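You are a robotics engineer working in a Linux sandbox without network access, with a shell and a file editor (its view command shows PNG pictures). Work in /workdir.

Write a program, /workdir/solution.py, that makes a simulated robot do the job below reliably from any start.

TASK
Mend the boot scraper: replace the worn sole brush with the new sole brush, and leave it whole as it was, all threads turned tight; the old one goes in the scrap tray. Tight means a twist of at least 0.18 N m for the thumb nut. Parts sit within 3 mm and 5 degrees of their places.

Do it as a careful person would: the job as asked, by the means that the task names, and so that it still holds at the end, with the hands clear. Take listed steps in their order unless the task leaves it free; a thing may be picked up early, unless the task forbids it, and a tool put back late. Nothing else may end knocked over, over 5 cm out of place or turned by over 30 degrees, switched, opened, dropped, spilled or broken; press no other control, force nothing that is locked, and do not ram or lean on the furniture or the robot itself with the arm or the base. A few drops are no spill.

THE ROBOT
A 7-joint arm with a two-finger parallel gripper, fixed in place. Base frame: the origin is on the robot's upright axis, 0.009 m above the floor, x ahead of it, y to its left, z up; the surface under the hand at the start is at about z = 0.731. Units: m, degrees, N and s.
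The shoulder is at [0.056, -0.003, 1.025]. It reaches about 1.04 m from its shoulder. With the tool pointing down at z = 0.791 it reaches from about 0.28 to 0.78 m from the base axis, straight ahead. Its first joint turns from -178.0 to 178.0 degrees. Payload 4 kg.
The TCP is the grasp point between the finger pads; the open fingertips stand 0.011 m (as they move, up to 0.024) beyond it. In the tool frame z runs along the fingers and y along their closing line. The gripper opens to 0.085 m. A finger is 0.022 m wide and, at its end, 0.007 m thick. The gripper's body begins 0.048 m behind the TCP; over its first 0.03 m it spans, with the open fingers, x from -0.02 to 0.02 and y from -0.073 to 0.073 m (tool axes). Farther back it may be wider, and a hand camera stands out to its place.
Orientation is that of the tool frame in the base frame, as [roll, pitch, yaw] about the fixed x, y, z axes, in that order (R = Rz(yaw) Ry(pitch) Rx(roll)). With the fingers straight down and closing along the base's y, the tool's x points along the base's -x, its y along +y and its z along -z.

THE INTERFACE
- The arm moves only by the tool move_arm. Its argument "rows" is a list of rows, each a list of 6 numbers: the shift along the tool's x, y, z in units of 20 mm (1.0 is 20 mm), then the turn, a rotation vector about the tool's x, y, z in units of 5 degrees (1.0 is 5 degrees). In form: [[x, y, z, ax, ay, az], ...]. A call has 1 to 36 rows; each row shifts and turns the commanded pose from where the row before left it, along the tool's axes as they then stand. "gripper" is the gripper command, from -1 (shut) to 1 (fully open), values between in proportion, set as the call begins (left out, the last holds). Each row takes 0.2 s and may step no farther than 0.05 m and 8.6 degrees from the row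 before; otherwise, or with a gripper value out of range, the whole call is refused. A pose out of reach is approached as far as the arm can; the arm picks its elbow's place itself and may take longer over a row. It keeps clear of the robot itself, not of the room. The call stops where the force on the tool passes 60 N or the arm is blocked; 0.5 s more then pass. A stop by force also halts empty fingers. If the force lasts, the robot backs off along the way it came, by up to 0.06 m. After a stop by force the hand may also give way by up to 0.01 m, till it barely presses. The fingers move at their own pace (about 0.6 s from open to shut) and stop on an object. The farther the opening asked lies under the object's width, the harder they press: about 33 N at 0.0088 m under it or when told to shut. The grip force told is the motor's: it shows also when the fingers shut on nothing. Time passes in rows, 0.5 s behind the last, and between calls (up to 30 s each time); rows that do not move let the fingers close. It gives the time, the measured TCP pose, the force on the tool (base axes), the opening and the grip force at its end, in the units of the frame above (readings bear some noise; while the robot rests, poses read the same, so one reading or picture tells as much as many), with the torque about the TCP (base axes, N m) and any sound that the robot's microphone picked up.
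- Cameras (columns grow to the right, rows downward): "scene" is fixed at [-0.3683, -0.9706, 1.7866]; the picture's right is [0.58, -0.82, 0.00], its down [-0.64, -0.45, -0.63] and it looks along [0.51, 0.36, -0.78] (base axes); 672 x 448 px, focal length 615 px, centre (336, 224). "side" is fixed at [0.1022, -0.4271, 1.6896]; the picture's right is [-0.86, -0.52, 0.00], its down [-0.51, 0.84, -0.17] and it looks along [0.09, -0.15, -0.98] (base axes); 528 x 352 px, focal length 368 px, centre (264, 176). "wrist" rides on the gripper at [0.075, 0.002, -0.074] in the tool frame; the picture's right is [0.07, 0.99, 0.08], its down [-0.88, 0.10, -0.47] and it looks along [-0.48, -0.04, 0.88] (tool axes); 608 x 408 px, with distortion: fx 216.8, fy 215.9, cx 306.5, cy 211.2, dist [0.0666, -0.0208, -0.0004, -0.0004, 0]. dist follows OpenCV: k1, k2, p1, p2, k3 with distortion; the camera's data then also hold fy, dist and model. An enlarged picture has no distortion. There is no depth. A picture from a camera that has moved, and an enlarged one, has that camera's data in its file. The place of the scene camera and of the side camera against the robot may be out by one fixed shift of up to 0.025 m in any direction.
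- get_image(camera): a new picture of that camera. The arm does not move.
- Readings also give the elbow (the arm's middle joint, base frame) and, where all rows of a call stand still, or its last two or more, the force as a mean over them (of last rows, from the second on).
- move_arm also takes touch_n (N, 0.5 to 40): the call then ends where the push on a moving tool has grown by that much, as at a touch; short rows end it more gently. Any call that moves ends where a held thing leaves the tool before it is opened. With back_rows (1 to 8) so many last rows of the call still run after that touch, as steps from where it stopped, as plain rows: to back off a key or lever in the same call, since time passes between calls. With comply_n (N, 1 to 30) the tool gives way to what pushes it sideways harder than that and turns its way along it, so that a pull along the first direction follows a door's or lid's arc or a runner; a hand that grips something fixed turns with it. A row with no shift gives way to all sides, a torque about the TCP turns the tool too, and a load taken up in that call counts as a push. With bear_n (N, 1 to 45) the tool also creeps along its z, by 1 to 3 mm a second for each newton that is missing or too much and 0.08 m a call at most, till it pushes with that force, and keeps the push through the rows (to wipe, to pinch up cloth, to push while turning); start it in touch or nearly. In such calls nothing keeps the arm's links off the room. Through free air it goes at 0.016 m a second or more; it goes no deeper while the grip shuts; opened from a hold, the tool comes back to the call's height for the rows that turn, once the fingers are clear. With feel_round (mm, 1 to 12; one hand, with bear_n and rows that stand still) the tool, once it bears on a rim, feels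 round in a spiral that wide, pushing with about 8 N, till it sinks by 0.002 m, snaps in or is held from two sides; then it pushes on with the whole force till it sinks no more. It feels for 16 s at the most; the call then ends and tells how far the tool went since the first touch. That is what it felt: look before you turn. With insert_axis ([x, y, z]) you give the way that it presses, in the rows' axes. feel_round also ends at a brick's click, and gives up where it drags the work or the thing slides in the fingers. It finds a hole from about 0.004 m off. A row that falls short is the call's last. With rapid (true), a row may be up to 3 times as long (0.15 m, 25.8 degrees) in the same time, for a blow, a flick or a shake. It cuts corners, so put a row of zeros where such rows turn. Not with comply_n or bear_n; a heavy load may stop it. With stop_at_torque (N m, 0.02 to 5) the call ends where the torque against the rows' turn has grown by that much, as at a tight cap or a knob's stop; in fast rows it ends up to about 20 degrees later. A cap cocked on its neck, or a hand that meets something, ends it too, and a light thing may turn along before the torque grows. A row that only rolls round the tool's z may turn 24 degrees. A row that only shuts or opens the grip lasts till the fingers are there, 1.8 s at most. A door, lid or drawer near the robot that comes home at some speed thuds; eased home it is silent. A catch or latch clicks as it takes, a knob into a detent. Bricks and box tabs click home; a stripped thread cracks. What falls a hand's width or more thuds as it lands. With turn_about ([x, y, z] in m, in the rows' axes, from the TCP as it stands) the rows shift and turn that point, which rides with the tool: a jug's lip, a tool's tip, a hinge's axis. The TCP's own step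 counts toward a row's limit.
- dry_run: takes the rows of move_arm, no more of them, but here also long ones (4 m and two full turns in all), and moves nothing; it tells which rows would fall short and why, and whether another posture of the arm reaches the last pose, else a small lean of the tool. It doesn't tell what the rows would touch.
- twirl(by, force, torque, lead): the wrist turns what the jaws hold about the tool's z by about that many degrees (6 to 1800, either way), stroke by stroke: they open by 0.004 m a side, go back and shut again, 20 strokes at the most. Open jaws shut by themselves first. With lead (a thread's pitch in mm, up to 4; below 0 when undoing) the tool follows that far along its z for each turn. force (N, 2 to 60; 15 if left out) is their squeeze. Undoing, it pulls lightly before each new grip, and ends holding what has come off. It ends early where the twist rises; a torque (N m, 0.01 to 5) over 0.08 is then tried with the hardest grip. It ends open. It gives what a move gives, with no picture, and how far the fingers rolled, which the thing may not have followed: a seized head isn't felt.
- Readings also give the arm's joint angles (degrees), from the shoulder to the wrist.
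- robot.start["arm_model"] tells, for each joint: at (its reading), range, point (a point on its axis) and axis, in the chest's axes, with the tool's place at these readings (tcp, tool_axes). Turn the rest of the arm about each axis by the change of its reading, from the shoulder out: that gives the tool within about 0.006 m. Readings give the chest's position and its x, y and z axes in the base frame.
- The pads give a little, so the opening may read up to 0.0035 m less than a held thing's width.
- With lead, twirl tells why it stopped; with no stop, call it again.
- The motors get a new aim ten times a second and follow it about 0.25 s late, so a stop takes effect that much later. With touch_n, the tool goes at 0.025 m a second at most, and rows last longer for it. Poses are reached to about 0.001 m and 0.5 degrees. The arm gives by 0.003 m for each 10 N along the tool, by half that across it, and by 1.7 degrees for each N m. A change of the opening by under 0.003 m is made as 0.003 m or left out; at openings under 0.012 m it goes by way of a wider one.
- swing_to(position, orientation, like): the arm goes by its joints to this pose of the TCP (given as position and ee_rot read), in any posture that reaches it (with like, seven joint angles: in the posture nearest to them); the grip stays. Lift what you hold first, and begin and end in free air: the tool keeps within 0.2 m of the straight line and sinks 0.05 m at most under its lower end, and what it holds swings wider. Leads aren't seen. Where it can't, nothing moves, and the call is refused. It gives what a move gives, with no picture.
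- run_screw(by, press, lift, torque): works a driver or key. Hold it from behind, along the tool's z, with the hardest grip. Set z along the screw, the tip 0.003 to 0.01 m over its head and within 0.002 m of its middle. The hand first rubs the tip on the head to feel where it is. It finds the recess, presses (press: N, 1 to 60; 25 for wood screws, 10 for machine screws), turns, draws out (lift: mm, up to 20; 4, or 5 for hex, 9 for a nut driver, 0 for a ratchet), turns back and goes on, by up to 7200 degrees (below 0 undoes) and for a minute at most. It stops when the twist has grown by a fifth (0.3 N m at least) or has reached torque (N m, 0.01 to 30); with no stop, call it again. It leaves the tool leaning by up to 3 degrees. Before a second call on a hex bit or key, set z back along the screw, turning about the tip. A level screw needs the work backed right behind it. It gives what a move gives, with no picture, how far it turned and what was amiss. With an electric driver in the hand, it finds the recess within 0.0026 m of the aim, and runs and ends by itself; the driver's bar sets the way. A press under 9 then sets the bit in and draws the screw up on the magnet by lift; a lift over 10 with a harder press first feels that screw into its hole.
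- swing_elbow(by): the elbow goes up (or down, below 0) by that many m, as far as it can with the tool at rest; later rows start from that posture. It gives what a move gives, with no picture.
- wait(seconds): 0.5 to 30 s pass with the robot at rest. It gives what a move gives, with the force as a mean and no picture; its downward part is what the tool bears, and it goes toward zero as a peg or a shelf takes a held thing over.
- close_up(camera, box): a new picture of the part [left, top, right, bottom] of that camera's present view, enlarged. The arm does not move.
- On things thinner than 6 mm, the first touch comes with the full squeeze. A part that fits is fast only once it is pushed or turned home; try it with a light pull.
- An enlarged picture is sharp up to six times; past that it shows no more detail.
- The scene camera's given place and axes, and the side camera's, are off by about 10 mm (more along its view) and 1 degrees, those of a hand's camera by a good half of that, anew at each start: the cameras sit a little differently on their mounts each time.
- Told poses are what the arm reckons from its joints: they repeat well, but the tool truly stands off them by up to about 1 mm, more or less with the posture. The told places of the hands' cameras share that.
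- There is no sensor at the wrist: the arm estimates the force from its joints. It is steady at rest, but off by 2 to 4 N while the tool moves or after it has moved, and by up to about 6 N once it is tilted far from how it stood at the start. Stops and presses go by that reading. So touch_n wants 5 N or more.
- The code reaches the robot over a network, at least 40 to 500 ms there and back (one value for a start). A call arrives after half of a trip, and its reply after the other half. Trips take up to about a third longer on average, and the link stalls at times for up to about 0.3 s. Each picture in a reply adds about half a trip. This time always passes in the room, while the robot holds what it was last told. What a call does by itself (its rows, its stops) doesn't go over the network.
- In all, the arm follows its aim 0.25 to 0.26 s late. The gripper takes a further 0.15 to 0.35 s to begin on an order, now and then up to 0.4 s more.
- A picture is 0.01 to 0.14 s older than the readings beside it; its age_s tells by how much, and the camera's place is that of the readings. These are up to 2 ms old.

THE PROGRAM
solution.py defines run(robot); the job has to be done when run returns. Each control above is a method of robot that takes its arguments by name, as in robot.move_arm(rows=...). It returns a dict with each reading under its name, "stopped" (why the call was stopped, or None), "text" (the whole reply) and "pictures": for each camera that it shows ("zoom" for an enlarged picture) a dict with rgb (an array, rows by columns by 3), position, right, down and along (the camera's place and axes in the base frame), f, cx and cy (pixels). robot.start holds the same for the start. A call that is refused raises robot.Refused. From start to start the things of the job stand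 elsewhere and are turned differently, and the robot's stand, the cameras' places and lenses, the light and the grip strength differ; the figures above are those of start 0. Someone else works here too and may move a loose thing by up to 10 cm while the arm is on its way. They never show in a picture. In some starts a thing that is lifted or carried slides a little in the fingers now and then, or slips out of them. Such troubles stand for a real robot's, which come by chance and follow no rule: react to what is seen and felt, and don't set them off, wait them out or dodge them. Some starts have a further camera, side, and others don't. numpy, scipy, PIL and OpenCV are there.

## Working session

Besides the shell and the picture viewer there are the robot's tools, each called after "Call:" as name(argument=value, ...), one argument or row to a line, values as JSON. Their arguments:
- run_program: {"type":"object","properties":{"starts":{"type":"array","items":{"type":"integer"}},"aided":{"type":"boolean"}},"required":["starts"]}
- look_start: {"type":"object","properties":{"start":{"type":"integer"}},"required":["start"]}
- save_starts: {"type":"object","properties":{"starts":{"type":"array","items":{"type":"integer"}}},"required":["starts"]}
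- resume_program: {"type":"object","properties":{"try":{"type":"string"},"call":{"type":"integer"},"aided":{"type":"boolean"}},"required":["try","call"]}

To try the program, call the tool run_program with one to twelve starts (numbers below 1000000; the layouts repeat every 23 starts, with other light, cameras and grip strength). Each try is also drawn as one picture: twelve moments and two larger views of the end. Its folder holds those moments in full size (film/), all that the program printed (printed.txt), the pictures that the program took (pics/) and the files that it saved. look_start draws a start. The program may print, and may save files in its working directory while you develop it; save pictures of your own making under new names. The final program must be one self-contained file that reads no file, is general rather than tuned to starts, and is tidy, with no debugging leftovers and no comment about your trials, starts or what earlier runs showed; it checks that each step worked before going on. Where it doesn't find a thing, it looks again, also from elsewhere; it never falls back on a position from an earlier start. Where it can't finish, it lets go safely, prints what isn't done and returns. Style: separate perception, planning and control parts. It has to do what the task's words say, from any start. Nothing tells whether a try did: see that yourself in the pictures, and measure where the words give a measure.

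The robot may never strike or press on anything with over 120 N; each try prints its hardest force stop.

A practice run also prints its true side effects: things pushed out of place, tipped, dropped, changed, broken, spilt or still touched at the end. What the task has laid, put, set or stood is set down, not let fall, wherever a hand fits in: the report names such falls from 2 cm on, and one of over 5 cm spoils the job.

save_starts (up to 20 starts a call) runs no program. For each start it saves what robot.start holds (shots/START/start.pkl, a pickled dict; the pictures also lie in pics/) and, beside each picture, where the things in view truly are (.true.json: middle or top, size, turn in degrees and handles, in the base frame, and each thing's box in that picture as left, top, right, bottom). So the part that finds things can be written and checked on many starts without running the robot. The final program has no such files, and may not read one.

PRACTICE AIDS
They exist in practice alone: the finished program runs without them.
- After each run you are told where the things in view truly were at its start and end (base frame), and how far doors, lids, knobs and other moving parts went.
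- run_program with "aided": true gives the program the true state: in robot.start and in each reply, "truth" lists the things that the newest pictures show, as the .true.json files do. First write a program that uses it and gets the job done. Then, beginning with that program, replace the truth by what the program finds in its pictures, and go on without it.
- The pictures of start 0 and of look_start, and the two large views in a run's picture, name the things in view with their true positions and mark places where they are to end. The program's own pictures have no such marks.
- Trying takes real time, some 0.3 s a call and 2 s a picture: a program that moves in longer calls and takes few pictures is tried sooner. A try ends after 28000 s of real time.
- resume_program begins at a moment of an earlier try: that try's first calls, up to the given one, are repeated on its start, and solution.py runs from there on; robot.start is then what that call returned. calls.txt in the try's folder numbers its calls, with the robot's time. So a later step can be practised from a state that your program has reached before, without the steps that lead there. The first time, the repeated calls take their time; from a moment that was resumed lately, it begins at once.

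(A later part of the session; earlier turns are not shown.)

```bash
cd /workdir && cat src/c_plan.py src/d_arm.py
```

```text
# ---------------------------------------------------------------------------
# Planning
# ---------------------------------------------------------------------------

NUT_OPENING = 0.046
NUT_GRIP_ABOVE = 0.009
NUT_LOOK_ABOVE = 0.036
NUT_LEANS = (-40, -35, -20, 0, 20, 35, 50, 55)
WOUND_BACK = np.radians(150)
BRUSH_PLAY = 0.016
RUN_IN = 0.06
NEAREST_WRIST = 0.28
BLOCKED = 1.0
TIPPING_ROLLS = {0: [0], 1: [45], -1: [-45], 2: [128, -128], -2: [128, -128]}


def tool_axes(yaw, lean_degrees=0.0):
    """Fingers down with the camera toward yaw; a lean points the fingers that way too."""
    return turn(yaw * UP) @ np.diag([1.0, -1.0, -1.0]) @ turn([0, np.radians(lean_degrees), 0])


def quarter_rolls(brush):
    """0 for a brush with its bristles up, 1 or -1 on its side, 2 or -2 on its bristles."""
    return round(brush.roll / (np.pi / 2))


def nut_stand(scale, tilt):
    """How high a nut's frame lies over the ground when it is pitched by tilt degrees."""
    return -IDENTITY.pitched(np.radians(tilt)).at(scale * NUT_SHAPE)[..., 2].min()


def nut_hold(scale, tilt, lean):
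    """A leaning tool's pose in the frame of a pitched nut, with the fingertips clear of the ground."""
    axes = tool_axes(0, lean)
    tip = Pose(0.004 * axes[:, 2], axes)
    tip = tip.at_height(max(tip.p[2], 0.003 + FINGER_HALF_WIDTH * abs(axes[2, 0]) - nut_stand(scale, tilt)))
    return IDENTITY.pitched(-np.radians(tilt)) * tip.backed(fingertip_depth(2 * scale * NUT_RADIUS))


@dataclass(frozen=True)
class Hold:
    """Where the fingertips may take a brush, measured from the middle of its wood."""
    width: float
    lowest: float
    backs: tuple
    rolls: tuple = (0,)
    dislike: float = 0.0


BRUSH_HOLDS = [
    [Hold(2 * BRUSH_HALF[1], -0.0057, (0.062, 0.03, 0.074, 0.086, 0.098)),
     Hold(2 * BRISTLE_HALF[1], 0.017, (0.0, 0.025, 0.045), (0, -10, 10, -20, 20), 0.03)],
    [Hold(WOOD_THICK, 0.002, (0.08, 0.09, 0.1))],
    [Hold(2 * BRUSH_HALF[1], -0.01, (0.03, 0.062, 0.08, 0.098))],
]


@dataclass(frozen=True)
class Transfer:
    """A way to move a thing: its two poses, the tool's pose in its frame and the width held."""
    start: Pose
    goal: Pose
    grip: Pose
    width: float
    cost: float


class Planner:
    """Chooses tool poses that the arm reaches."""

    def __init__(self, start):
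        model = start["arm_model"]
        chest = Pose(np.array(start["chest position"], float), np.array(start["chest axes"], float).T)
        joints = chest.at(model["point"])
        tool = read_pose(start)
        self.shoulder = np.array([*joints[0][:2], joints[1][2]])
        self.wrist = tool.local(joints[5])
        self.upper_arm, self.forearm = np.linalg.norm(np.diff(joints[1::2], axis=0), axis=1)
        self.stretch = self.upper_arm + self.forearm
        self.camera = tool.inverse * View(start["pictures"]["wrist"]).told

    def bearing(self, point):
        x, y = (point - self.shoulder)[:2]
        return float(np.arctan2(y, x))

    def outward(self, pose):
        """The same place of a thing with two like ends, with its x away from the robot."""
        if np.cos(pose.yaw - self.bearing(pose.p)) >= 0:
            return pose
        return pose * END_FOR_END

    def spare(self, tool):
        """How much farther the arm could stretch at this tool pose."""
        return float(self.stretch - np.linalg.norm(tool.at(self.wrist) - self.shoulder))

    def within_reach(self, tool, spare=0.02):
        """The pose moved toward the robot, or away from it, as far as reach demands."""
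        arm = tool.at(self.wrist) - self.shoulder
        limits = np.sqrt(np.maximum(np.square([NEAREST_WRIST + spare, self.stretch - spare]) - arm[2] ** 2, 0.01))
        level = arm * (1 - UP)
        return tool.shifted(unit(level) * np.clip(np.linalg.norm(level), *limits) - level)

    def gaze(self, point, axes, distance, lowest):
        """A tool pose from which the hand camera sees a point clear of the fingers."""
        sight = self.camera.at(distance * unit(np.array([0.0, -0.17, 1.0])))
        tool = Pose(point - axes @ sight, axes)
        return self.within_reach(tool.at_height(max(tool.p[2], lowest)))

    def overview(self, point, swing_degrees=0.0):
        axes = tool_axes(self.bearing(point) + np.radians(swing_degrees), 20)
        return self.gaze(point, axes, 0.42, point[2] + 0.3)

    def calibration_poses(self, plate):
        """Views of the scraper with the hand turned and leant in different ways."""
        middle, lowest = plate.at([0, 0, BRUSH_HEIGHT]), plate.p[2] + WALL_HEIGHT + 0.055
        ahead = self.bearing(middle)
        ahead += np.clip(wrap(plate.yaw - ahead), -0.5, 0.5)
        views = [(0, 35, 0.28), (-85, 25, 0.23), (-100, 0, 0.22), (0, 0, 0.27), (100, 0, 0.22), (85, 25, 0.23)]
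        return [self.gaze(middle, tool_axes(ahead + np.radians(swing), lean), distance, lowest)
                for swing, lean, distance in views]

    def lookouts(self, point):
        """Poses high above a point on the table that see it from different sides."""
        yaw = self.bearing(point)
        above = self.gaze(point, tool_axes(yaw, 20), 0.36, point[2] + HIGH_TRAVEL)
        return [self.within_reach(Pose(above.p + turn(yaw * UP) @ [ahead, aside, 0], tool_axes(yaw, lean)), 0.06)
                for ahead, aside, lean in ((0.04, 0, 20), (-0.02, 0.17, 20), (-0.15, 0, 30), (-0.02, -0.17, 20))]

    def trouble(self, tool, hand, blocks):
        """Zero for a pose in easy reach and well clear of the blocks; over BLOCKED if it cannot be taken."""
        spare, points = self.spare(tool), tool.at(hand)
        gaps = np.array([block.gap(points) for block in blocks])
        margins = np.array([spare - 0.003, self.stretch - spare - NEAREST_WRIST, *gaps])
        return float(np.maximum(0.009 - margins, 0).sum() + 10 * np.maximum(0.0025 - margins, 0).sum()
                     + BLOCKED * (margins.min() < 0.001))

    def strain(self, tool):
        """Small for a tool pose that the wrist bends to with ease; over BLOCKED if it cannot."""
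        arm = tool.at(self.wrist) - self.shoulder
        cosine = (arm @ arm + self.forearm ** 2 - self.upper_arm ** 2) / (2 * np.linalg.norm(arm) * self.forearm)
        forearm = turn(np.arccos(np.clip(cosine, -1, 1)) * unit(np.cross(UP, arm))) @ unit(arm)
        bend = np.degrees(np.arccos(np.clip(forearm @ tool.R[:, 2], -1, 1)))
        sideways = abs(unit(np.cross(UP, arm)) @ tool.R[:, 2])
        return float(0.02 * sideways + 0.002 * max(bend - 90, 15 - bend, 0) + BLOCKED * (bend > 110))

    def loose_nut_grip(self, bench, tops):
        """The best upright pose for holding a nut that stands at one of these places."""
        hand, blocks = hand_points(NUT_OPENING) + 0.01 * UP, bench.walls() + bench.brush_blocks(bench.seat)
        grips = [(Pose(top + NUT_GRIP_ABOVE * UP, tool_axes(self.bearing(top) + WOUND_BACK - swing)), swing)
                 for top, swing in product(tops, np.radians(np.arange(0, 301, 5)))]
        return min(grips, key=lambda grip: self.trouble(grip[0], hand, blocks) + 5e-4 * grip[1])[0]

    def nut_grip(self, bench, end):
        if bench.nut_is_on_stud(end):
            return Pose(bench.nut_top(end) + NUT_GRIP_ABOVE * UP, tool_axes(bench.plate.yaw))
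        return self.loose_nut_grip(bench, [bench.nut_top(end)])

    def parking_grip(self, bench, end):
        return self.loose_nut_grip(bench, bench.parking_places(end) + bench.scale * NUT_HEIGHT * UP)

    def stud_lookout(self, bench, end):
        """A pose from which a stud shows past the held nut, with the wrist wound back for screwing."""
        axes = tool_axes(self.bearing(bench.on_stud(end, 0)) + WOUND_BACK)
        above = Pose(bench.on_stud(end, STUD_TOP + NUT_HEIGHT) + 0.034 * UP - 0.012 * axes[:, 0], axes)
        return self.within_reach(above, 0.003)

    def nut_transfer(self, bench, nut, end):
        """The best next move for a stray nut: upright onto its end of the plate, or a step toward that."""
        blocks = bench.obstacles([-end]) + bench.brush_blocks(bench.seat) + bench.brush_blocks(bench.loose_brush)
        width = 2 * bench.scale * NUT_RADIUS
        hand = gripping_room(width, NUT_OPENING - width, RUN_IN)

        def handiest(places, tilt, grips, yaw=None):
            """The cost and the pose of the nut at one of these places that suits the grips best."""
            poses = [Pose.level(*place, self.bearing(place) + swing).pitched(np.radians(tilt))
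                     for place, swing in product(places, np.radians(np.arange(-140, 141, 10)))
                     if yaw is None or abs(wrap(self.bearing(place) + swing - yaw)) < 0.09]
            costs = [sum(self.trouble(pose * grip, hand, blocks) + self.strain(pose * grip) for grip in grips)
                     for pose in poses]
            return min(zip(costs, poses), key=lambda entry: entry[0], default=(np.inf, None))

        x, y, z = nut.R[:, 2]
        lies = {1: [(0, None)], 0: [(90, np.arctan2(y, x)), (-90, np.arctan2(-y, -x))],
                -1: [(180, None), (-180, None)]}[round(z)]
        ways = []
        for (tilt, yaw), lean, tipping, parking in product(lies, NUT_LEANS, (0, 90, -90), (True, False)):
            left = tilt - tipping
            if lean + tipping not in NUT_LEANS or abs(left) > (0 if parking else abs(tilt)):
                continue
            next_lean = 0 if tipping or not left else -40 if left > 0 else 50
            grips = [nut_hold(bench.scale, tilt, lean), nut_hold(bench.scale, left, next_lean)]
            places = bench.parking_places(end) if parking else bench.vacant_places()
            taking, start = handiest([nut.p], tilt, grips[:1], yaw)
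            putting, goal = handiest(places + nut_stand(bench.scale, left) * UP, left, grips[:1 if parking else 2])
            cost = taking + putting + 0.2 * (abs(left) / 90 - parking) + 1e-4 * abs(lean)
            ways.append(Transfer(start, goal, grips[0], width, cost))
        return min(ways, key=lambda way: way.cost)

    def brush_grips(self, scale, quarters, askew):
        """Ways to hold a brush toward its near end: (tool in the brush's frame, width, awkwardness).

        The hand does not fit between the side brushes, so it may lean in from that end.
        """
        middle = Pose.level(0, 0, scale * WOOD_THICK / 2, 0).rolled(-quarters * np.pi / 2)
        for hold in BRUSH_HOLDS[abs(quarters)]:
            width = scale * hold.width
            for lean, back, roll in product(range(0, 61, 5), hold.backs, hold.rolls if askew else [0]):
                tip = Pose.level(-back, 0, hold.lowest + FINGER_HALF_WIDTH * np.sin(np.radians(lean)), 0)
                tool = tip.rolled(np.radians(roll)) * Pose(np.zeros(3), tool_axes(0, lean))
                yield (middle * tool.backed(fingertip_depth(width)), width,
                       hold.dislike + 2e-4 * abs(lean - 26) + 0.1 * abs(back - hold.backs[0]) + 0.005 * abs(roll))

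    def landings(self, bench, place, quarters):
        """Poses in which to let a brush go: flat on a place, or so that it tips toward upright there."""
        for roll in np.radians(TIPPING_ROLLS[quarters]):
            points = bench.brush_points(IDENTITY.rolled(roll))
            _, y, z = points[np.argmin(points[:, 2])]
            yield place * Pose.level(0, -y - 0.022 * np.sign(roll) if roll else 0, -z, 0).rolled(roll)

    def transfer(self, bench, brush, places, askew=False):
        """The best way to take a brush to one of these level places; the first is liked best."""
        blocks, best = bench.obstacles(), Transfer(brush, brush, IDENTITY, 0.0, np.inf)
        for start in (self.outward(brush), self.outward(brush) * END_FOR_END):
            quarters = quarter_rolls(start)
            goals = [(goal, 0.2 * np.linalg.norm(place.p - places[0].p) + 0.01 * abs(wrap(goal.yaw - start.yaw))
                      + BLOCKED * (min(block.gap(bench.brush_points(goal)) for block in blocks) < -0.002))
                     for place in places for goal in self.landings(bench, place, quarters)]
            for grip, width, awkwardness in self.brush_grips(bench.scale, quarters, askew):
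                hand = gripping_room(width, BRUSH_PLAY, RUN_IN)
                taking = awkwardness + self.trouble(start * grip, hand, blocks)
                for goal, detour in goals:
                    if taking + detour < best.cost:
                        cost = taking + detour + self.trouble(goal * grip, hand, blocks)
                        best = min(best, Transfer(start, goal, grip, width, cost), key=lambda way: way.cost)
        return best

    def spare_places(self, bench):
        """Free places at which the new brush is easy to take: where it lay, or a little nearer."""
        brush, blocks = bench.new_brush, bench.obstacles()
        backs = np.linspace(0, max(bench.plate.local(brush.p)[0], 0) + 0.03, 4)
        inward = unit((self.shoulder - brush.p) * (1 - UP))
        aside = bench.plate.R[:, 1] * np.sign(bench.plate.local(brush.p)[1])
        places = [brush.shifted(shift - back * brush.R[:, 0])
                  for back, shift in product(backs, (0.0, 0.02 * inward, 0.045 * inward, 0.015 * aside))]
        grip = Pose(np.array([-0.1, 0, 0.027]), tool_axes(0, 40))
        hand = hand_points(2 * bench.scale * BRUSH_HALF[1] + BRUSH_PLAY)
        return [place for place in places if self.trouble(place * grip, hand, blocks) < 0.03] or places

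    def carry_height(self, bench, start, goal):
        """The height at which a brush clears everything between two poses."""
        swept = np.vstack(np.linspace(bench.brush_points(start), bench.brush_points(goal), 25))
        swept[:, 2] = bench.table_z
        tops = [block.pose.p[2] + block.height for block in bench.obstacles() if block.gap(swept) < 0.014]
        return max(*tops, bench.table_z + TRAY_HEIGHT) + 0.014

    def scraper_shift(self, bench):
        """The slide over the table that brings the far stud within reach of an upright hand."""
        over_stud = Pose(bench.on_stud(FAR, TIGHT_NUT_TOP) + 0.06 * UP, tool_axes(0))
        if self.spare(over_stud) > 0.004:
            return np.zeros(3)
        rim = bench.block(bench.plate, PLATE_HALF, PLATE_THICK).points
        others = [bench.block(bench.tray, TRAY_HALF, TRAY_HEIGHT), *bench.brush_blocks(bench.new_brush)]

        def cost(shift):
            swept = np.vstack([rim + share * shift for share in (0.25, 0.5, 0.75, 1)])
            crowding = max(0.008 - min(block.gap(swept) for block in others), 0)
            lacking = max(0.015 - self.spare(over_stud.shifted(shift)), 0)
            return np.linalg.norm(shift) + abs(shift @ bench.plate.R[:, 1]) + 5 * crowding + 10 * lacking

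        return min((turn((bench.plate.yaw + swing) * UP) @ [-length, 0, 0] for swing, length
                    in product(np.radians(np.arange(-30, 31, 10)), np.arange(0.01, 0.2, 0.004))), key=cost)


# ---------------------------------------------------------------------------
# Control
# ---------------------------------------------------------------------------

STILL = [0.0] * 6
ROW_UNITS = np.array([0.02] * 3 + [np.radians(5)] * 3)


class Failed(Exception):
    """A step did not work out."""


def read_pose(reply):
    return Pose(np.array(reply["position"], float),
                Rotation.from_euler("xyz", reply["ee_rot"], degrees=True).as_matrix())


def grip_command(opening):
    return float(np.clip(2 * opening / FULL_OPENING - 1, -1, 1))


class Arm:
    """Moves the robot and takes its pictures.

    aim estimates the pose that the motors were last told, since rows count from there.
    """

    def __init__(self, robot, planner):
        self.robot, self.planner = robot, planner
        self.reading = robot.start
        self.aim = self.pose
        self.mount = IDENTITY

    @property
    def pose(self):
        return read_pose(self.reading)

    @property
    def opening(self):
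        return float(self.reading["grip_width"])

    @property
    def holding(self):
        return self.reading["grasp_force"] > 5 and self.opening > 0.008

    def wrist_turn(self, target):
        """The turn about the upright toward a target that keeps the last joint in its range."""
        here, bearing = self.aim, self.planner.bearing
        if abs(wrap(target.yaw - here.yaw)) < 0.2:
            return wrap(target.yaw - here.yaw)
        last_joint = np.radians(self.reading["joint angles"][-1])
        wound = last_joint + wrap(here.yaw - bearing(here.p) - last_joint)
        return wrap(target.yaw - bearing(target.p)) - wound + wrap(bearing(target.p) - bearing(here.p))

    def path(self, target, step):
        here, swing = self.aim, self.wrist_turn(target)
        lean = turn_vector(here.R.T @ turn(-swing * UP) @ target.R)
        degrees = np.degrees(np.hypot(swing, np.linalg.norm(lean)))
        count = int(max(np.linalg.norm(target.p - here.p) / step, degrees / 7)) + 1
        paces = np.ones(count) if count < 3 else np.array([0.5, *np.ones(count - 1), 0.5, 0.0])
        return [self.planner.within_reach(Pose(here.p + share * (target.p - here.p),
                                           turn(share * swing * UP) @ here.R @ turn(share * lean)), 0.003)
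                for share in np.cumsum(paces) / paces.sum()]

    def send(self, rows, **options):
        """Run rows; gives why they were stopped, or None."""
        held = self.holding
        self.reading = self.robot.move_arm(rows=rows, **options)
        self.aim = self.pose
        if held and not self.holding:
            raise Failed("the thing slipped out of the fingers")
        return self.reading["stopped"]

    def move(self, target, step=0.035, **options):
        """Go straight to a pose; gives why the move was stopped, or None."""
        if self.planner.spare(target) < 0:
            raise Failed("a pose is out of reach")
        path = [self.aim, *self.path(target, step)]
        rows = [(a.twist_to(b) / ROW_UNITS).tolist() for a, b in zip(path, path[1:])]
        for first in range(0, len(rows), 36):
            if self.send(rows[first:first + 36], **options):
                return self.reading["stopped"]
        lag = path[-1].twist_to(self.pose)
        self.aim = path[-1].nudged(0.35 * lag)
        return None

    def go(self, target, **options):
        """A move that should meet nothing."""
        stopped = self.move(target, **options)
        if stopped or np.linalg.norm(self.pose.p - target.p) > 0.01:
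            raise Failed("the arm was stopped on its way" if stopped else "the arm did not get to its pose")

    def creep(self, target, short=0.001):
        """Feel the way to a pose; a touch no more than so far short of it does no harm."""
        stopped = self.move(target, step=0.005, touch_n=8)
        if np.linalg.norm(self.pose.p - target.p) > (short if stopped else 0.01):
            raise Failed("something is in the fingers' way")

    def rise(self, z, **options):
        if self.aim.p[2] < z - 0.002:
            self.go(self.planner.within_reach(self.aim.at_height(z), 0.004), **options)

    def travel(self, target, height, **options):
        """Go up to a height, across, and straight down to a pose."""
        self.rise(height)
        self.go(self.planner.within_reach(target.at_height(max(height, target.p[2])), 0.004), **options)
        if target.p[2] < height:
            self.go(target, step=0.02)

    def unwind(self, target):
        """If the elbow stands out sideways, swing to a high pose with the elbow above the arm."""
        if abs(self.reading["joint angles"][2]) > 45:
            self.rise(target.p[2])
            bearing = self.planner.bearing(target.p)
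            posture = np.degrees([bearing, 0.35, 0, 1.5, 0, 1.3, wrap(target.yaw - bearing)])
            angles = Rotation.from_matrix(target.R).as_euler("xyz", degrees=True)
            self.reading = self.robot.swing_to(position=target.p.tolist(), orientation=angles.tolist(),
                                               like=posture.tolist())
            self.aim = self.pose

    def touch_down(self, target, margin=0.004):
        """Lower the tool till it touches near a pose; gives how far above the pose that was."""
        stopped = None
        if self.aim.p[2] > target.p[2] + 2 * margin:
            stopped = self.move(target.shifted(margin * UP), step=0.004, touch_n=7)
        stopped = stopped or self.move(target.shifted(-2 * margin * UP), step=0.001, touch_n=6)
        if not stopped:
            raise Failed("no touch was felt")
        return float(self.pose.p[2] - target.p[2])

    def set_opening(self, opening):
        self.reading = self.robot.move_arm(rows=[STILL], gripper=grip_command(opening))

    def settle(self):
        self.reading = self.robot.move_arm(rows=[STILL])

    def release(self, opening, distance):
        """Open the fingers and draw them back along their length."""
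        self.set_opening(opening)
        self.go(self.planner.within_reach(self.aim.backed(distance), 0.004), step=0.01)

    def grip(self, width, tolerance):
        self.set_opening(0.0)
        self.settle()
        if abs(self.opening - width) > tolerance:
            raise Failed(f"the fingers shut to {self.opening * 1000:.0f} mm, not {width * 1000:.0f} mm")

    def press_and_turn(self, degrees, force):
        """Bear on what is under the tool while turning about its axis."""
        rows = [STILL] * 3 + [[0, 0, 0, 0, 0, 2]] * (degrees // 10)
        self.send(rows, bear_n=force, **({"stop_at_torque": 0.4} if degrees else {}))

    def twirl(self, degrees, torque):
        """Run a nut along its thread; gives why that ended, or "" if it may go on."""
        lead = 1000 * THREAD_PITCH * (USUAL_SCALE if degrees > 0 else -0.8)
        self.reading = self.robot.twirl(by=degrees, lead=lead, force=20, torque=torque)
        self.aim = self.pose
        return self.reading["stopped"] or ""

    def look(self):
        view = View(self.robot.get_image(camera="wrist")["pictures"]["wrist"], self.mount)
        for part in finger_parts(self.opening):
            view.hide(self.pose.at(part))
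        return view

    @property
    def lens(self):
        """The hand camera where it is now, without a new picture."""
        view = View(self.robot.start["pictures"]["wrist"], self.mount)
        view.told = self.pose * self.planner.camera
        return view

    def zoom(self, point, radius):
        """An enlarged hand picture round a point, or None if the point is out of view."""
        lens = self.lens
        if not lens.shows(point, 6):
            return None
        rim = lens.project(arc(point, radius, 12).points)
        low, high = rim.min(0), rim.max(0)
        half = lens.size * np.clip(((high - low) / lens.size).max(), 1 / 6, 0.9) / 2
        middle = np.clip((low + high) / 2, half, lens.size - half)
        box = [int(round(edge)) for edge in (*(middle - half), *(middle + half))]
        return View(self.robot.close_up(camera="wrist", box=box)["pictures"]["zoom"], self.mount)
```

```bash
cd /workdir && sed -n 1,300p src/e_job.py
```

```text
# ---------------------------------------------------------------------------
# The job: looking about
# ---------------------------------------------------------------------------

GOOD_MATCH = 0.43


class Scout:
    """Takes the hand camera to the things and keeps the bench up to date."""

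    def __init__(self, arm, planner, bench):
        self.arm, self.planner, self.bench = arm, planner, bench
        self.tint = self.brush_look = self.nut_look = None

    def fly(self, target, **options):
        self.arm.travel(target, self.bench.travel_z, **options)

    def look_down(self, point, yaw):
        """A picture from straight above a point on the table, less what a stray brush covers."""
        self.fly(self.planner.gaze(point, tool_axes(yaw, 20), 0.28, self.bench.travel_z))
        return self.look_past(self.bench.stray)

    def look_past(self, brush=None, blocks=()):
        """A picture less what a brush and other blocks cover."""
        view = self.arm.look()
        for block in [*blocks, *(self.bench.brush_blocks(brush) if brush else [])]:
            view.hide(block.points)
        return view

    # The whole bench

    def plate_from_afar(self):
        """The scraper's rough pose from the fixed camera that shows it best."""
        found = []
        for camera in sorted(set(self.arm.robot.start["pictures"]) - {"wrist"}):
            view = View(self.arm.robot.get_image(camera=camera)["pictures"][camera])
            middle = view.onto_level(view.pose.at(UP), USUAL_TABLE_Z)
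            found.append(find_by_colour(view, neutral_tint(view), plate_pattern, USUAL_SCALE, middle, 0.6))
            if found[-1][1] > GOOD_MATCH:
                break
        return max(found, key=lambda entry: entry[1])[0]

    def search(self, name, pattern, guess):
        """Look for a thing from high above, from one side after another."""
        for swing, aside in ((0, 0.0), (30, 0.2), (-30, -0.2)):
            across = turn(self.planner.bearing(guess) * UP)[:, 1]
            self.fly(self.planner.overview(guess + aside * across, swing))
            view = self.look_past(self.bench.stray)
            tint = neutral_tint(view) if self.tint is None else self.tint
            pose, score = find_by_colour(view, tint, pattern, self.bench.scale, guess, 0.45)
            dbg('search', name, pose, score)
            if score > GOOD_MATCH:
                self.tint = tint
                return self.planner.outward(pose)
        raise Failed(f"the {name} was not found")

    def survey(self):
        bench = self.bench
        bench.plate = self.plate_from_afar()
        self.arm.unwind(self.planner.overview(bench.plate.p + 0.1 * UP))
        bench.plate = self.search("boot scraper", plate_pattern, bench.plate.p)
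        tray = self.search("scrap tray", tray_pattern, bench.plate.p)
        new_brush = self.search("new brush", new_brush_pattern, bench.plate.p)
        self.measure_scraper()
        bench.tray, bench.new_brush = tray.at_height(bench.table_z), new_brush.at_height(bench.table_z)

    def measure_scraper(self):
        """Measure the scraper, its nuts and the hand camera's seat from views all round."""
        arm, bench = self.arm, self.bench
        sightings, views = [], []
        for pose in self.planner.calibration_poses(bench.plate):
            self.fly(pose)
            views.append(arm.look())
            for end in (NEAR, FAR):
                guess = bench.on_stud(end, TIGHT_NUT_TOP)
                view = arm.zoom(guess, 0.042)
                top = view and find_nut_face(view, guess, bench.scale, 0.028, 0.02)
                if top is not None:
                    sightings.append((view, end, top))
        if min(sum(end == e for _, end, _ in sightings) for e in (NEAR, FAR)) < 3:
            raise Failed("the thumb nuts were not both seen")
        mount, tops, misses = calibrate_mount(sightings)
        dbg('calib', mount, tops[NEAR], tops[FAR], misses)
        if np.percentile(misses, 85) > 0.0012:
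            raise Failed("the views of the thumb nuts do not agree")
        for view in views:
            view.mount = arm.mount = mount
        (x, y, _), middle = tops[FAR] - tops[NEAR], (tops[FAR] + tops[NEAR]) / 2
        scale = np.hypot(x, y) / (2 * STUD_X)
        table_z = min(top[2] for top in tops.values()) - scale * TIGHT_NUT_TOP
        fitted = fit_plate(views, Pose.level(*middle[:2], table_z, np.arctan2(y, x)), scale, 0.005, 0.02)
        if fitted is None:
            raise Failed("the scraper's edges were not seen")
        bench.plate, bench.scale = fitted
        dbg('plate', bench.plate, bench.scale, 'nuts', middle, scale, table_z, np.degrees(np.arctan2(y, x)))
        for end, top in tops.items():
            bench.note_nut(end, top)
        self.nut_look = look_of_nuts([(view, tops[end]) for view, end, _ in sightings], bench.scale)

    # The scraper and the tray

    def check_plate(self):
        """Place the scraper anew from above it."""
        bench = self.bench
        for _ in range(4):
            last = bench.plate
            view = self.look_down(last.p, self.planner.bearing(last.p))
            rough = last
            if not plate_is_at(view, self.tint, last, bench.scale):
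                rough, score = find_by_colour(view, self.tint, plate_pattern, bench.scale, last.p, 0.15)
                rough = rough if score > GOOD_MATCH else self.search("boot scraper", plate_pattern, last.p)
                rough = rough if np.cos(rough.yaw - last.yaw) > 0 else rough * END_FOR_END
            fitted = fit_plate([view], rough, bench.scale)
            dbg('update_plate', rough, 0.0, fitted and fitted[0])
            bench.plate = fitted[0] if fitted else rough
            if fitted and np.linalg.norm(bench.plate.p - last.p) < 0.02:
                return
        raise Failed("the scraper's edges were not seen")

    def check_by_colour(self, name, pattern, pose):
        """Look at the tray or the new brush from above it; gives its rough pose."""
        for _ in range(4):
            view = self.look_down(pose.p + 0.03 * UP, pose.yaw)
            found, score = find_by_colour(view, self.tint, pattern, self.bench.scale, pose.p, 0.15)
            dbg('by colour', name, found, score)
            if score > GOOD_MATCH and np.linalg.norm(found.p - pose.p) < 0.03:
                return self.planner.outward(found)
            pose = self.planner.outward(found) if score > GOOD_MATCH else self.search(name, pattern, pose.p)
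        raise Failed(f"the {name} does not stay in one place")

    def check_tray(self):
        self.bench.tray = self.check_by_colour("scrap tray", tray_pattern, self.bench.tray)

    # The brushes

    def learn_brush(self, brush):
        """Note the look of the brush that is to be handled next; the hand is above it."""
        self.brush_look = look_of_brush(self.look_past(blocks=self.bench.walls()), brush, self.bench.scale)

    def confirm_brush(self, view, brush):
        if not brush_is_at(brush, self.brush_look, [view]):
            raise Failed("the brush is not where it should be")

    def bore(self, brush, end, span):
        """Where one of the new brush's bores is."""
        guess = self.bench.bore(brush, end)
        view = self.arm.zoom(guess, span + 0.012)
        bore = view and find_bore(view, guess, self.bench.scale, span)
        dbg('bore', guess, bore)
        if bore is None:
            raise Failed("a bore of the new brush was not seen")
        return bore

    def check_new_brush(self):
        bench = self.bench
        bench.new_brush = self.check_by_colour("new brush", new_brush_pattern, bench.new_brush)
        near, far = (self.bore(bench.new_brush, end, 0.02) for end in (NEAR, FAR))
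        x, y, _ = far - near
        if abs(np.hypot(x, y) - 2 * bench.scale * STUD_X) > 0.004:
            raise Failed("the new brush's bores do not match the studs")
        bench.new_brush = Pose.level(*(near + far)[:2] / 2, bench.table_z, np.arctan2(y, x))
        dbg('new brush', bench.new_brush, np.linalg.norm(far - near) / (2 * STUD_X))
        self.learn_brush(bench.new_brush)

    def find_brush(self):
        """Find the stray brush, whichever way up it lies; gives its pose."""
        bench = self.bench
        for centre in (bench.stray.at_height(bench.table_z).p, bench.plate.p):
            views = []
            for pose in self.planner.lookouts(centre):
                self.fly(pose, gripper=1.0)
                views.append(self.look_past(blocks=bench.walls()))
            brush = find_stray_brush(self.brush_look, views, centre)
            dbg('stray', centre, brush, bench.plate, bench.tray, bench.new_brush, *bench.nut_tops.values())
            if brush_is_at(brush, self.brush_look, views):
                bench.stray = self.planner.outward(bench.settled_brush(brush))
                return bench.stray
        raise Failed("the brush was not found")

    # The thumb nuts

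    def nut_top(self, guess, span):
        """The top of an upright nut near a guess, as seen from where the hand is; or None."""
        view = self.arm.zoom(guess, span + 0.018)
        top = view and find_nut_face(view, guess, self.bench.scale, span, 0.005)
        dbg('nut top', guess, top)
        if top is None or collar_shows(self.nut_look, view, top):
            return None
        return top if abs(top[2] - guess[2]) > 0.0025 else view.onto_level(top, guess[2])

    def find_nut(self, end):
        """Find a nut that has gone astray, whichever way up it lies; gives its pose."""
        arm, bench = self.arm, self.bench
        last = bench.nut_top(end) * (1 - UP) + bench.table_z * UP
        bristles = [bench.brush_blocks(brush)[1] for brush in (bench.seat, bench.loose_brush)]
        others = [*bench.walls(), *bristles, bench.nut_block(-end)]
        for centre, span in ((last, 0.13), (bench.plate.p, 0.3)):
            views = []
            for pose in self.planner.lookouts(centre):
                self.fly(pose, gripper=1.0)
                views.append(arm.zoom(centre, span) or arm.look())
                for points in [*arm.pose.at(finger_parts(arm.opening)[:2]), *(block.points for block in others)]:
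                    views[-1].hide(points)
            nut = find_stray_nut(self.nut_look, views, centre, span + 0.02)
            if nut:
                return bench.settled_nut(nut)
        raise Failed("the thumb nut was not found")

    def check_nut(self, end):
        """Place a nut anew from where the hand is; gives its top."""
        top = self.nut_top(self.bench.nut_top(end), 0.012)
        self.bench.nut_astray = top is None
        if top is None:
            raise Failed("the thumb nut does not stand where it should")
        self.bench.note_nut(end, top)
        return top

    def held_nut(self):
        """The top of the gripped nut in the tool's frame, or None."""
        tool = self.arm.pose
        top = self.nut_top(tool.at([0, 0, NUT_GRIP_ABOVE]), 0.005)
        return None if top is None else tool.local(top)

    def stud_tip(self, end):
        guess = self.bench.on_stud(end, STUD_TOP)
        view = self.arm.zoom(guess, 0.014)
        return view and find_stud_tip(view, guess, self.bench.scale)


# ---------------------------------------------------------------------------
# The job: its steps
# ---------------------------------------------------------------------------

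UNDOING_TORQUE = 1.0
TIGHTENING_TORQUES = (0.3, 0.24)
TRIES = 8


class Job:
    def __init__(self, robot):
        self.planner = Planner(robot.start)
        self.arm = Arm(robot, self.planner)
        self.bench = Bench()
        self.scout = Scout(self.arm, self.planner, self.bench)
        self.troubles = (Failed, robot.Refused)
        self.drawn = np.zeros(3)
        self.sighting = self.grip = None

    def steps(self):
        return [("find the things", self.scout.survey),
                ("take off the near thumb nut", partial(self.remove_nut, NEAR)),
                ("take off the far thumb nut", partial(self.remove_nut, FAR)),
                ("lay the worn brush in the scrap tray", self.scrap_worn_brush),
                ("seat the new brush on the studs", self.seat_new_brush),
                ("screw the far thumb nut tight", partial(self.refit_nut, FAR)),
                ("screw the near thumb nut tight", partial(self.refit_nut, NEAR)),
                ("leave the scraper where it stood", self.put_scraper_back)]

    def attempt(self, name, step):
        """Try a step until it works; tells whether it did."""
        for _ in range(TRIES):
            try:
                step()
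                return True
            except self.troubles as trouble:
                print(f"Could not {name}: {trouble}.")
                self.let_go()
        return False

    def let_go(self):
        """Set down whatever is in the fingers, and draw the hand back."""
        arm = self.arm
        arm.settle()
        with suppress(*self.troubles):
            if arm.holding:
                arm.move(self.planner.within_reach(arm.aim.at_height(self.bench.table_z), 0.001),
                         step=0.003, touch_n=6)
        with suppress(*self.troubles):
            arm.release(arm.opening + 0.012 * arm.holding, 0.04)
            arm.rise(self.bench.travel_z)

    def reach_round(self, way, opening):
        """Bring the open fingers, along their length, to where a transfer begins."""
        tool = way.start * way.grip
        self.scout.fly(self.planner.within_reach(tool.backed(RUN_IN), 0.002), gripper=grip_command(opening))
        self.arm.creep(tool, short=0.006)

    # The scraper

    def slide_scraper(self, shift):
        """Slide the scraper over the table, holding it by its sole brush and easing its weight."""
        arm, bench = self.arm, self.bench
        self.scout.learn_brush(bench.seat)
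        self.grip_brush(self.planner.transfer(bench, bench.seat, [bench.seat.shifted(shift)]))
        stood, eased = bench.plate, arm.aim.shifted(0.003 * UP)
        arm.move(eased)
        arm.move(eased.shifted(shift), step=0.005, touch_n=30)
        arm.release(arm.opening + BRUSH_PLAY, RUN_IN)
```

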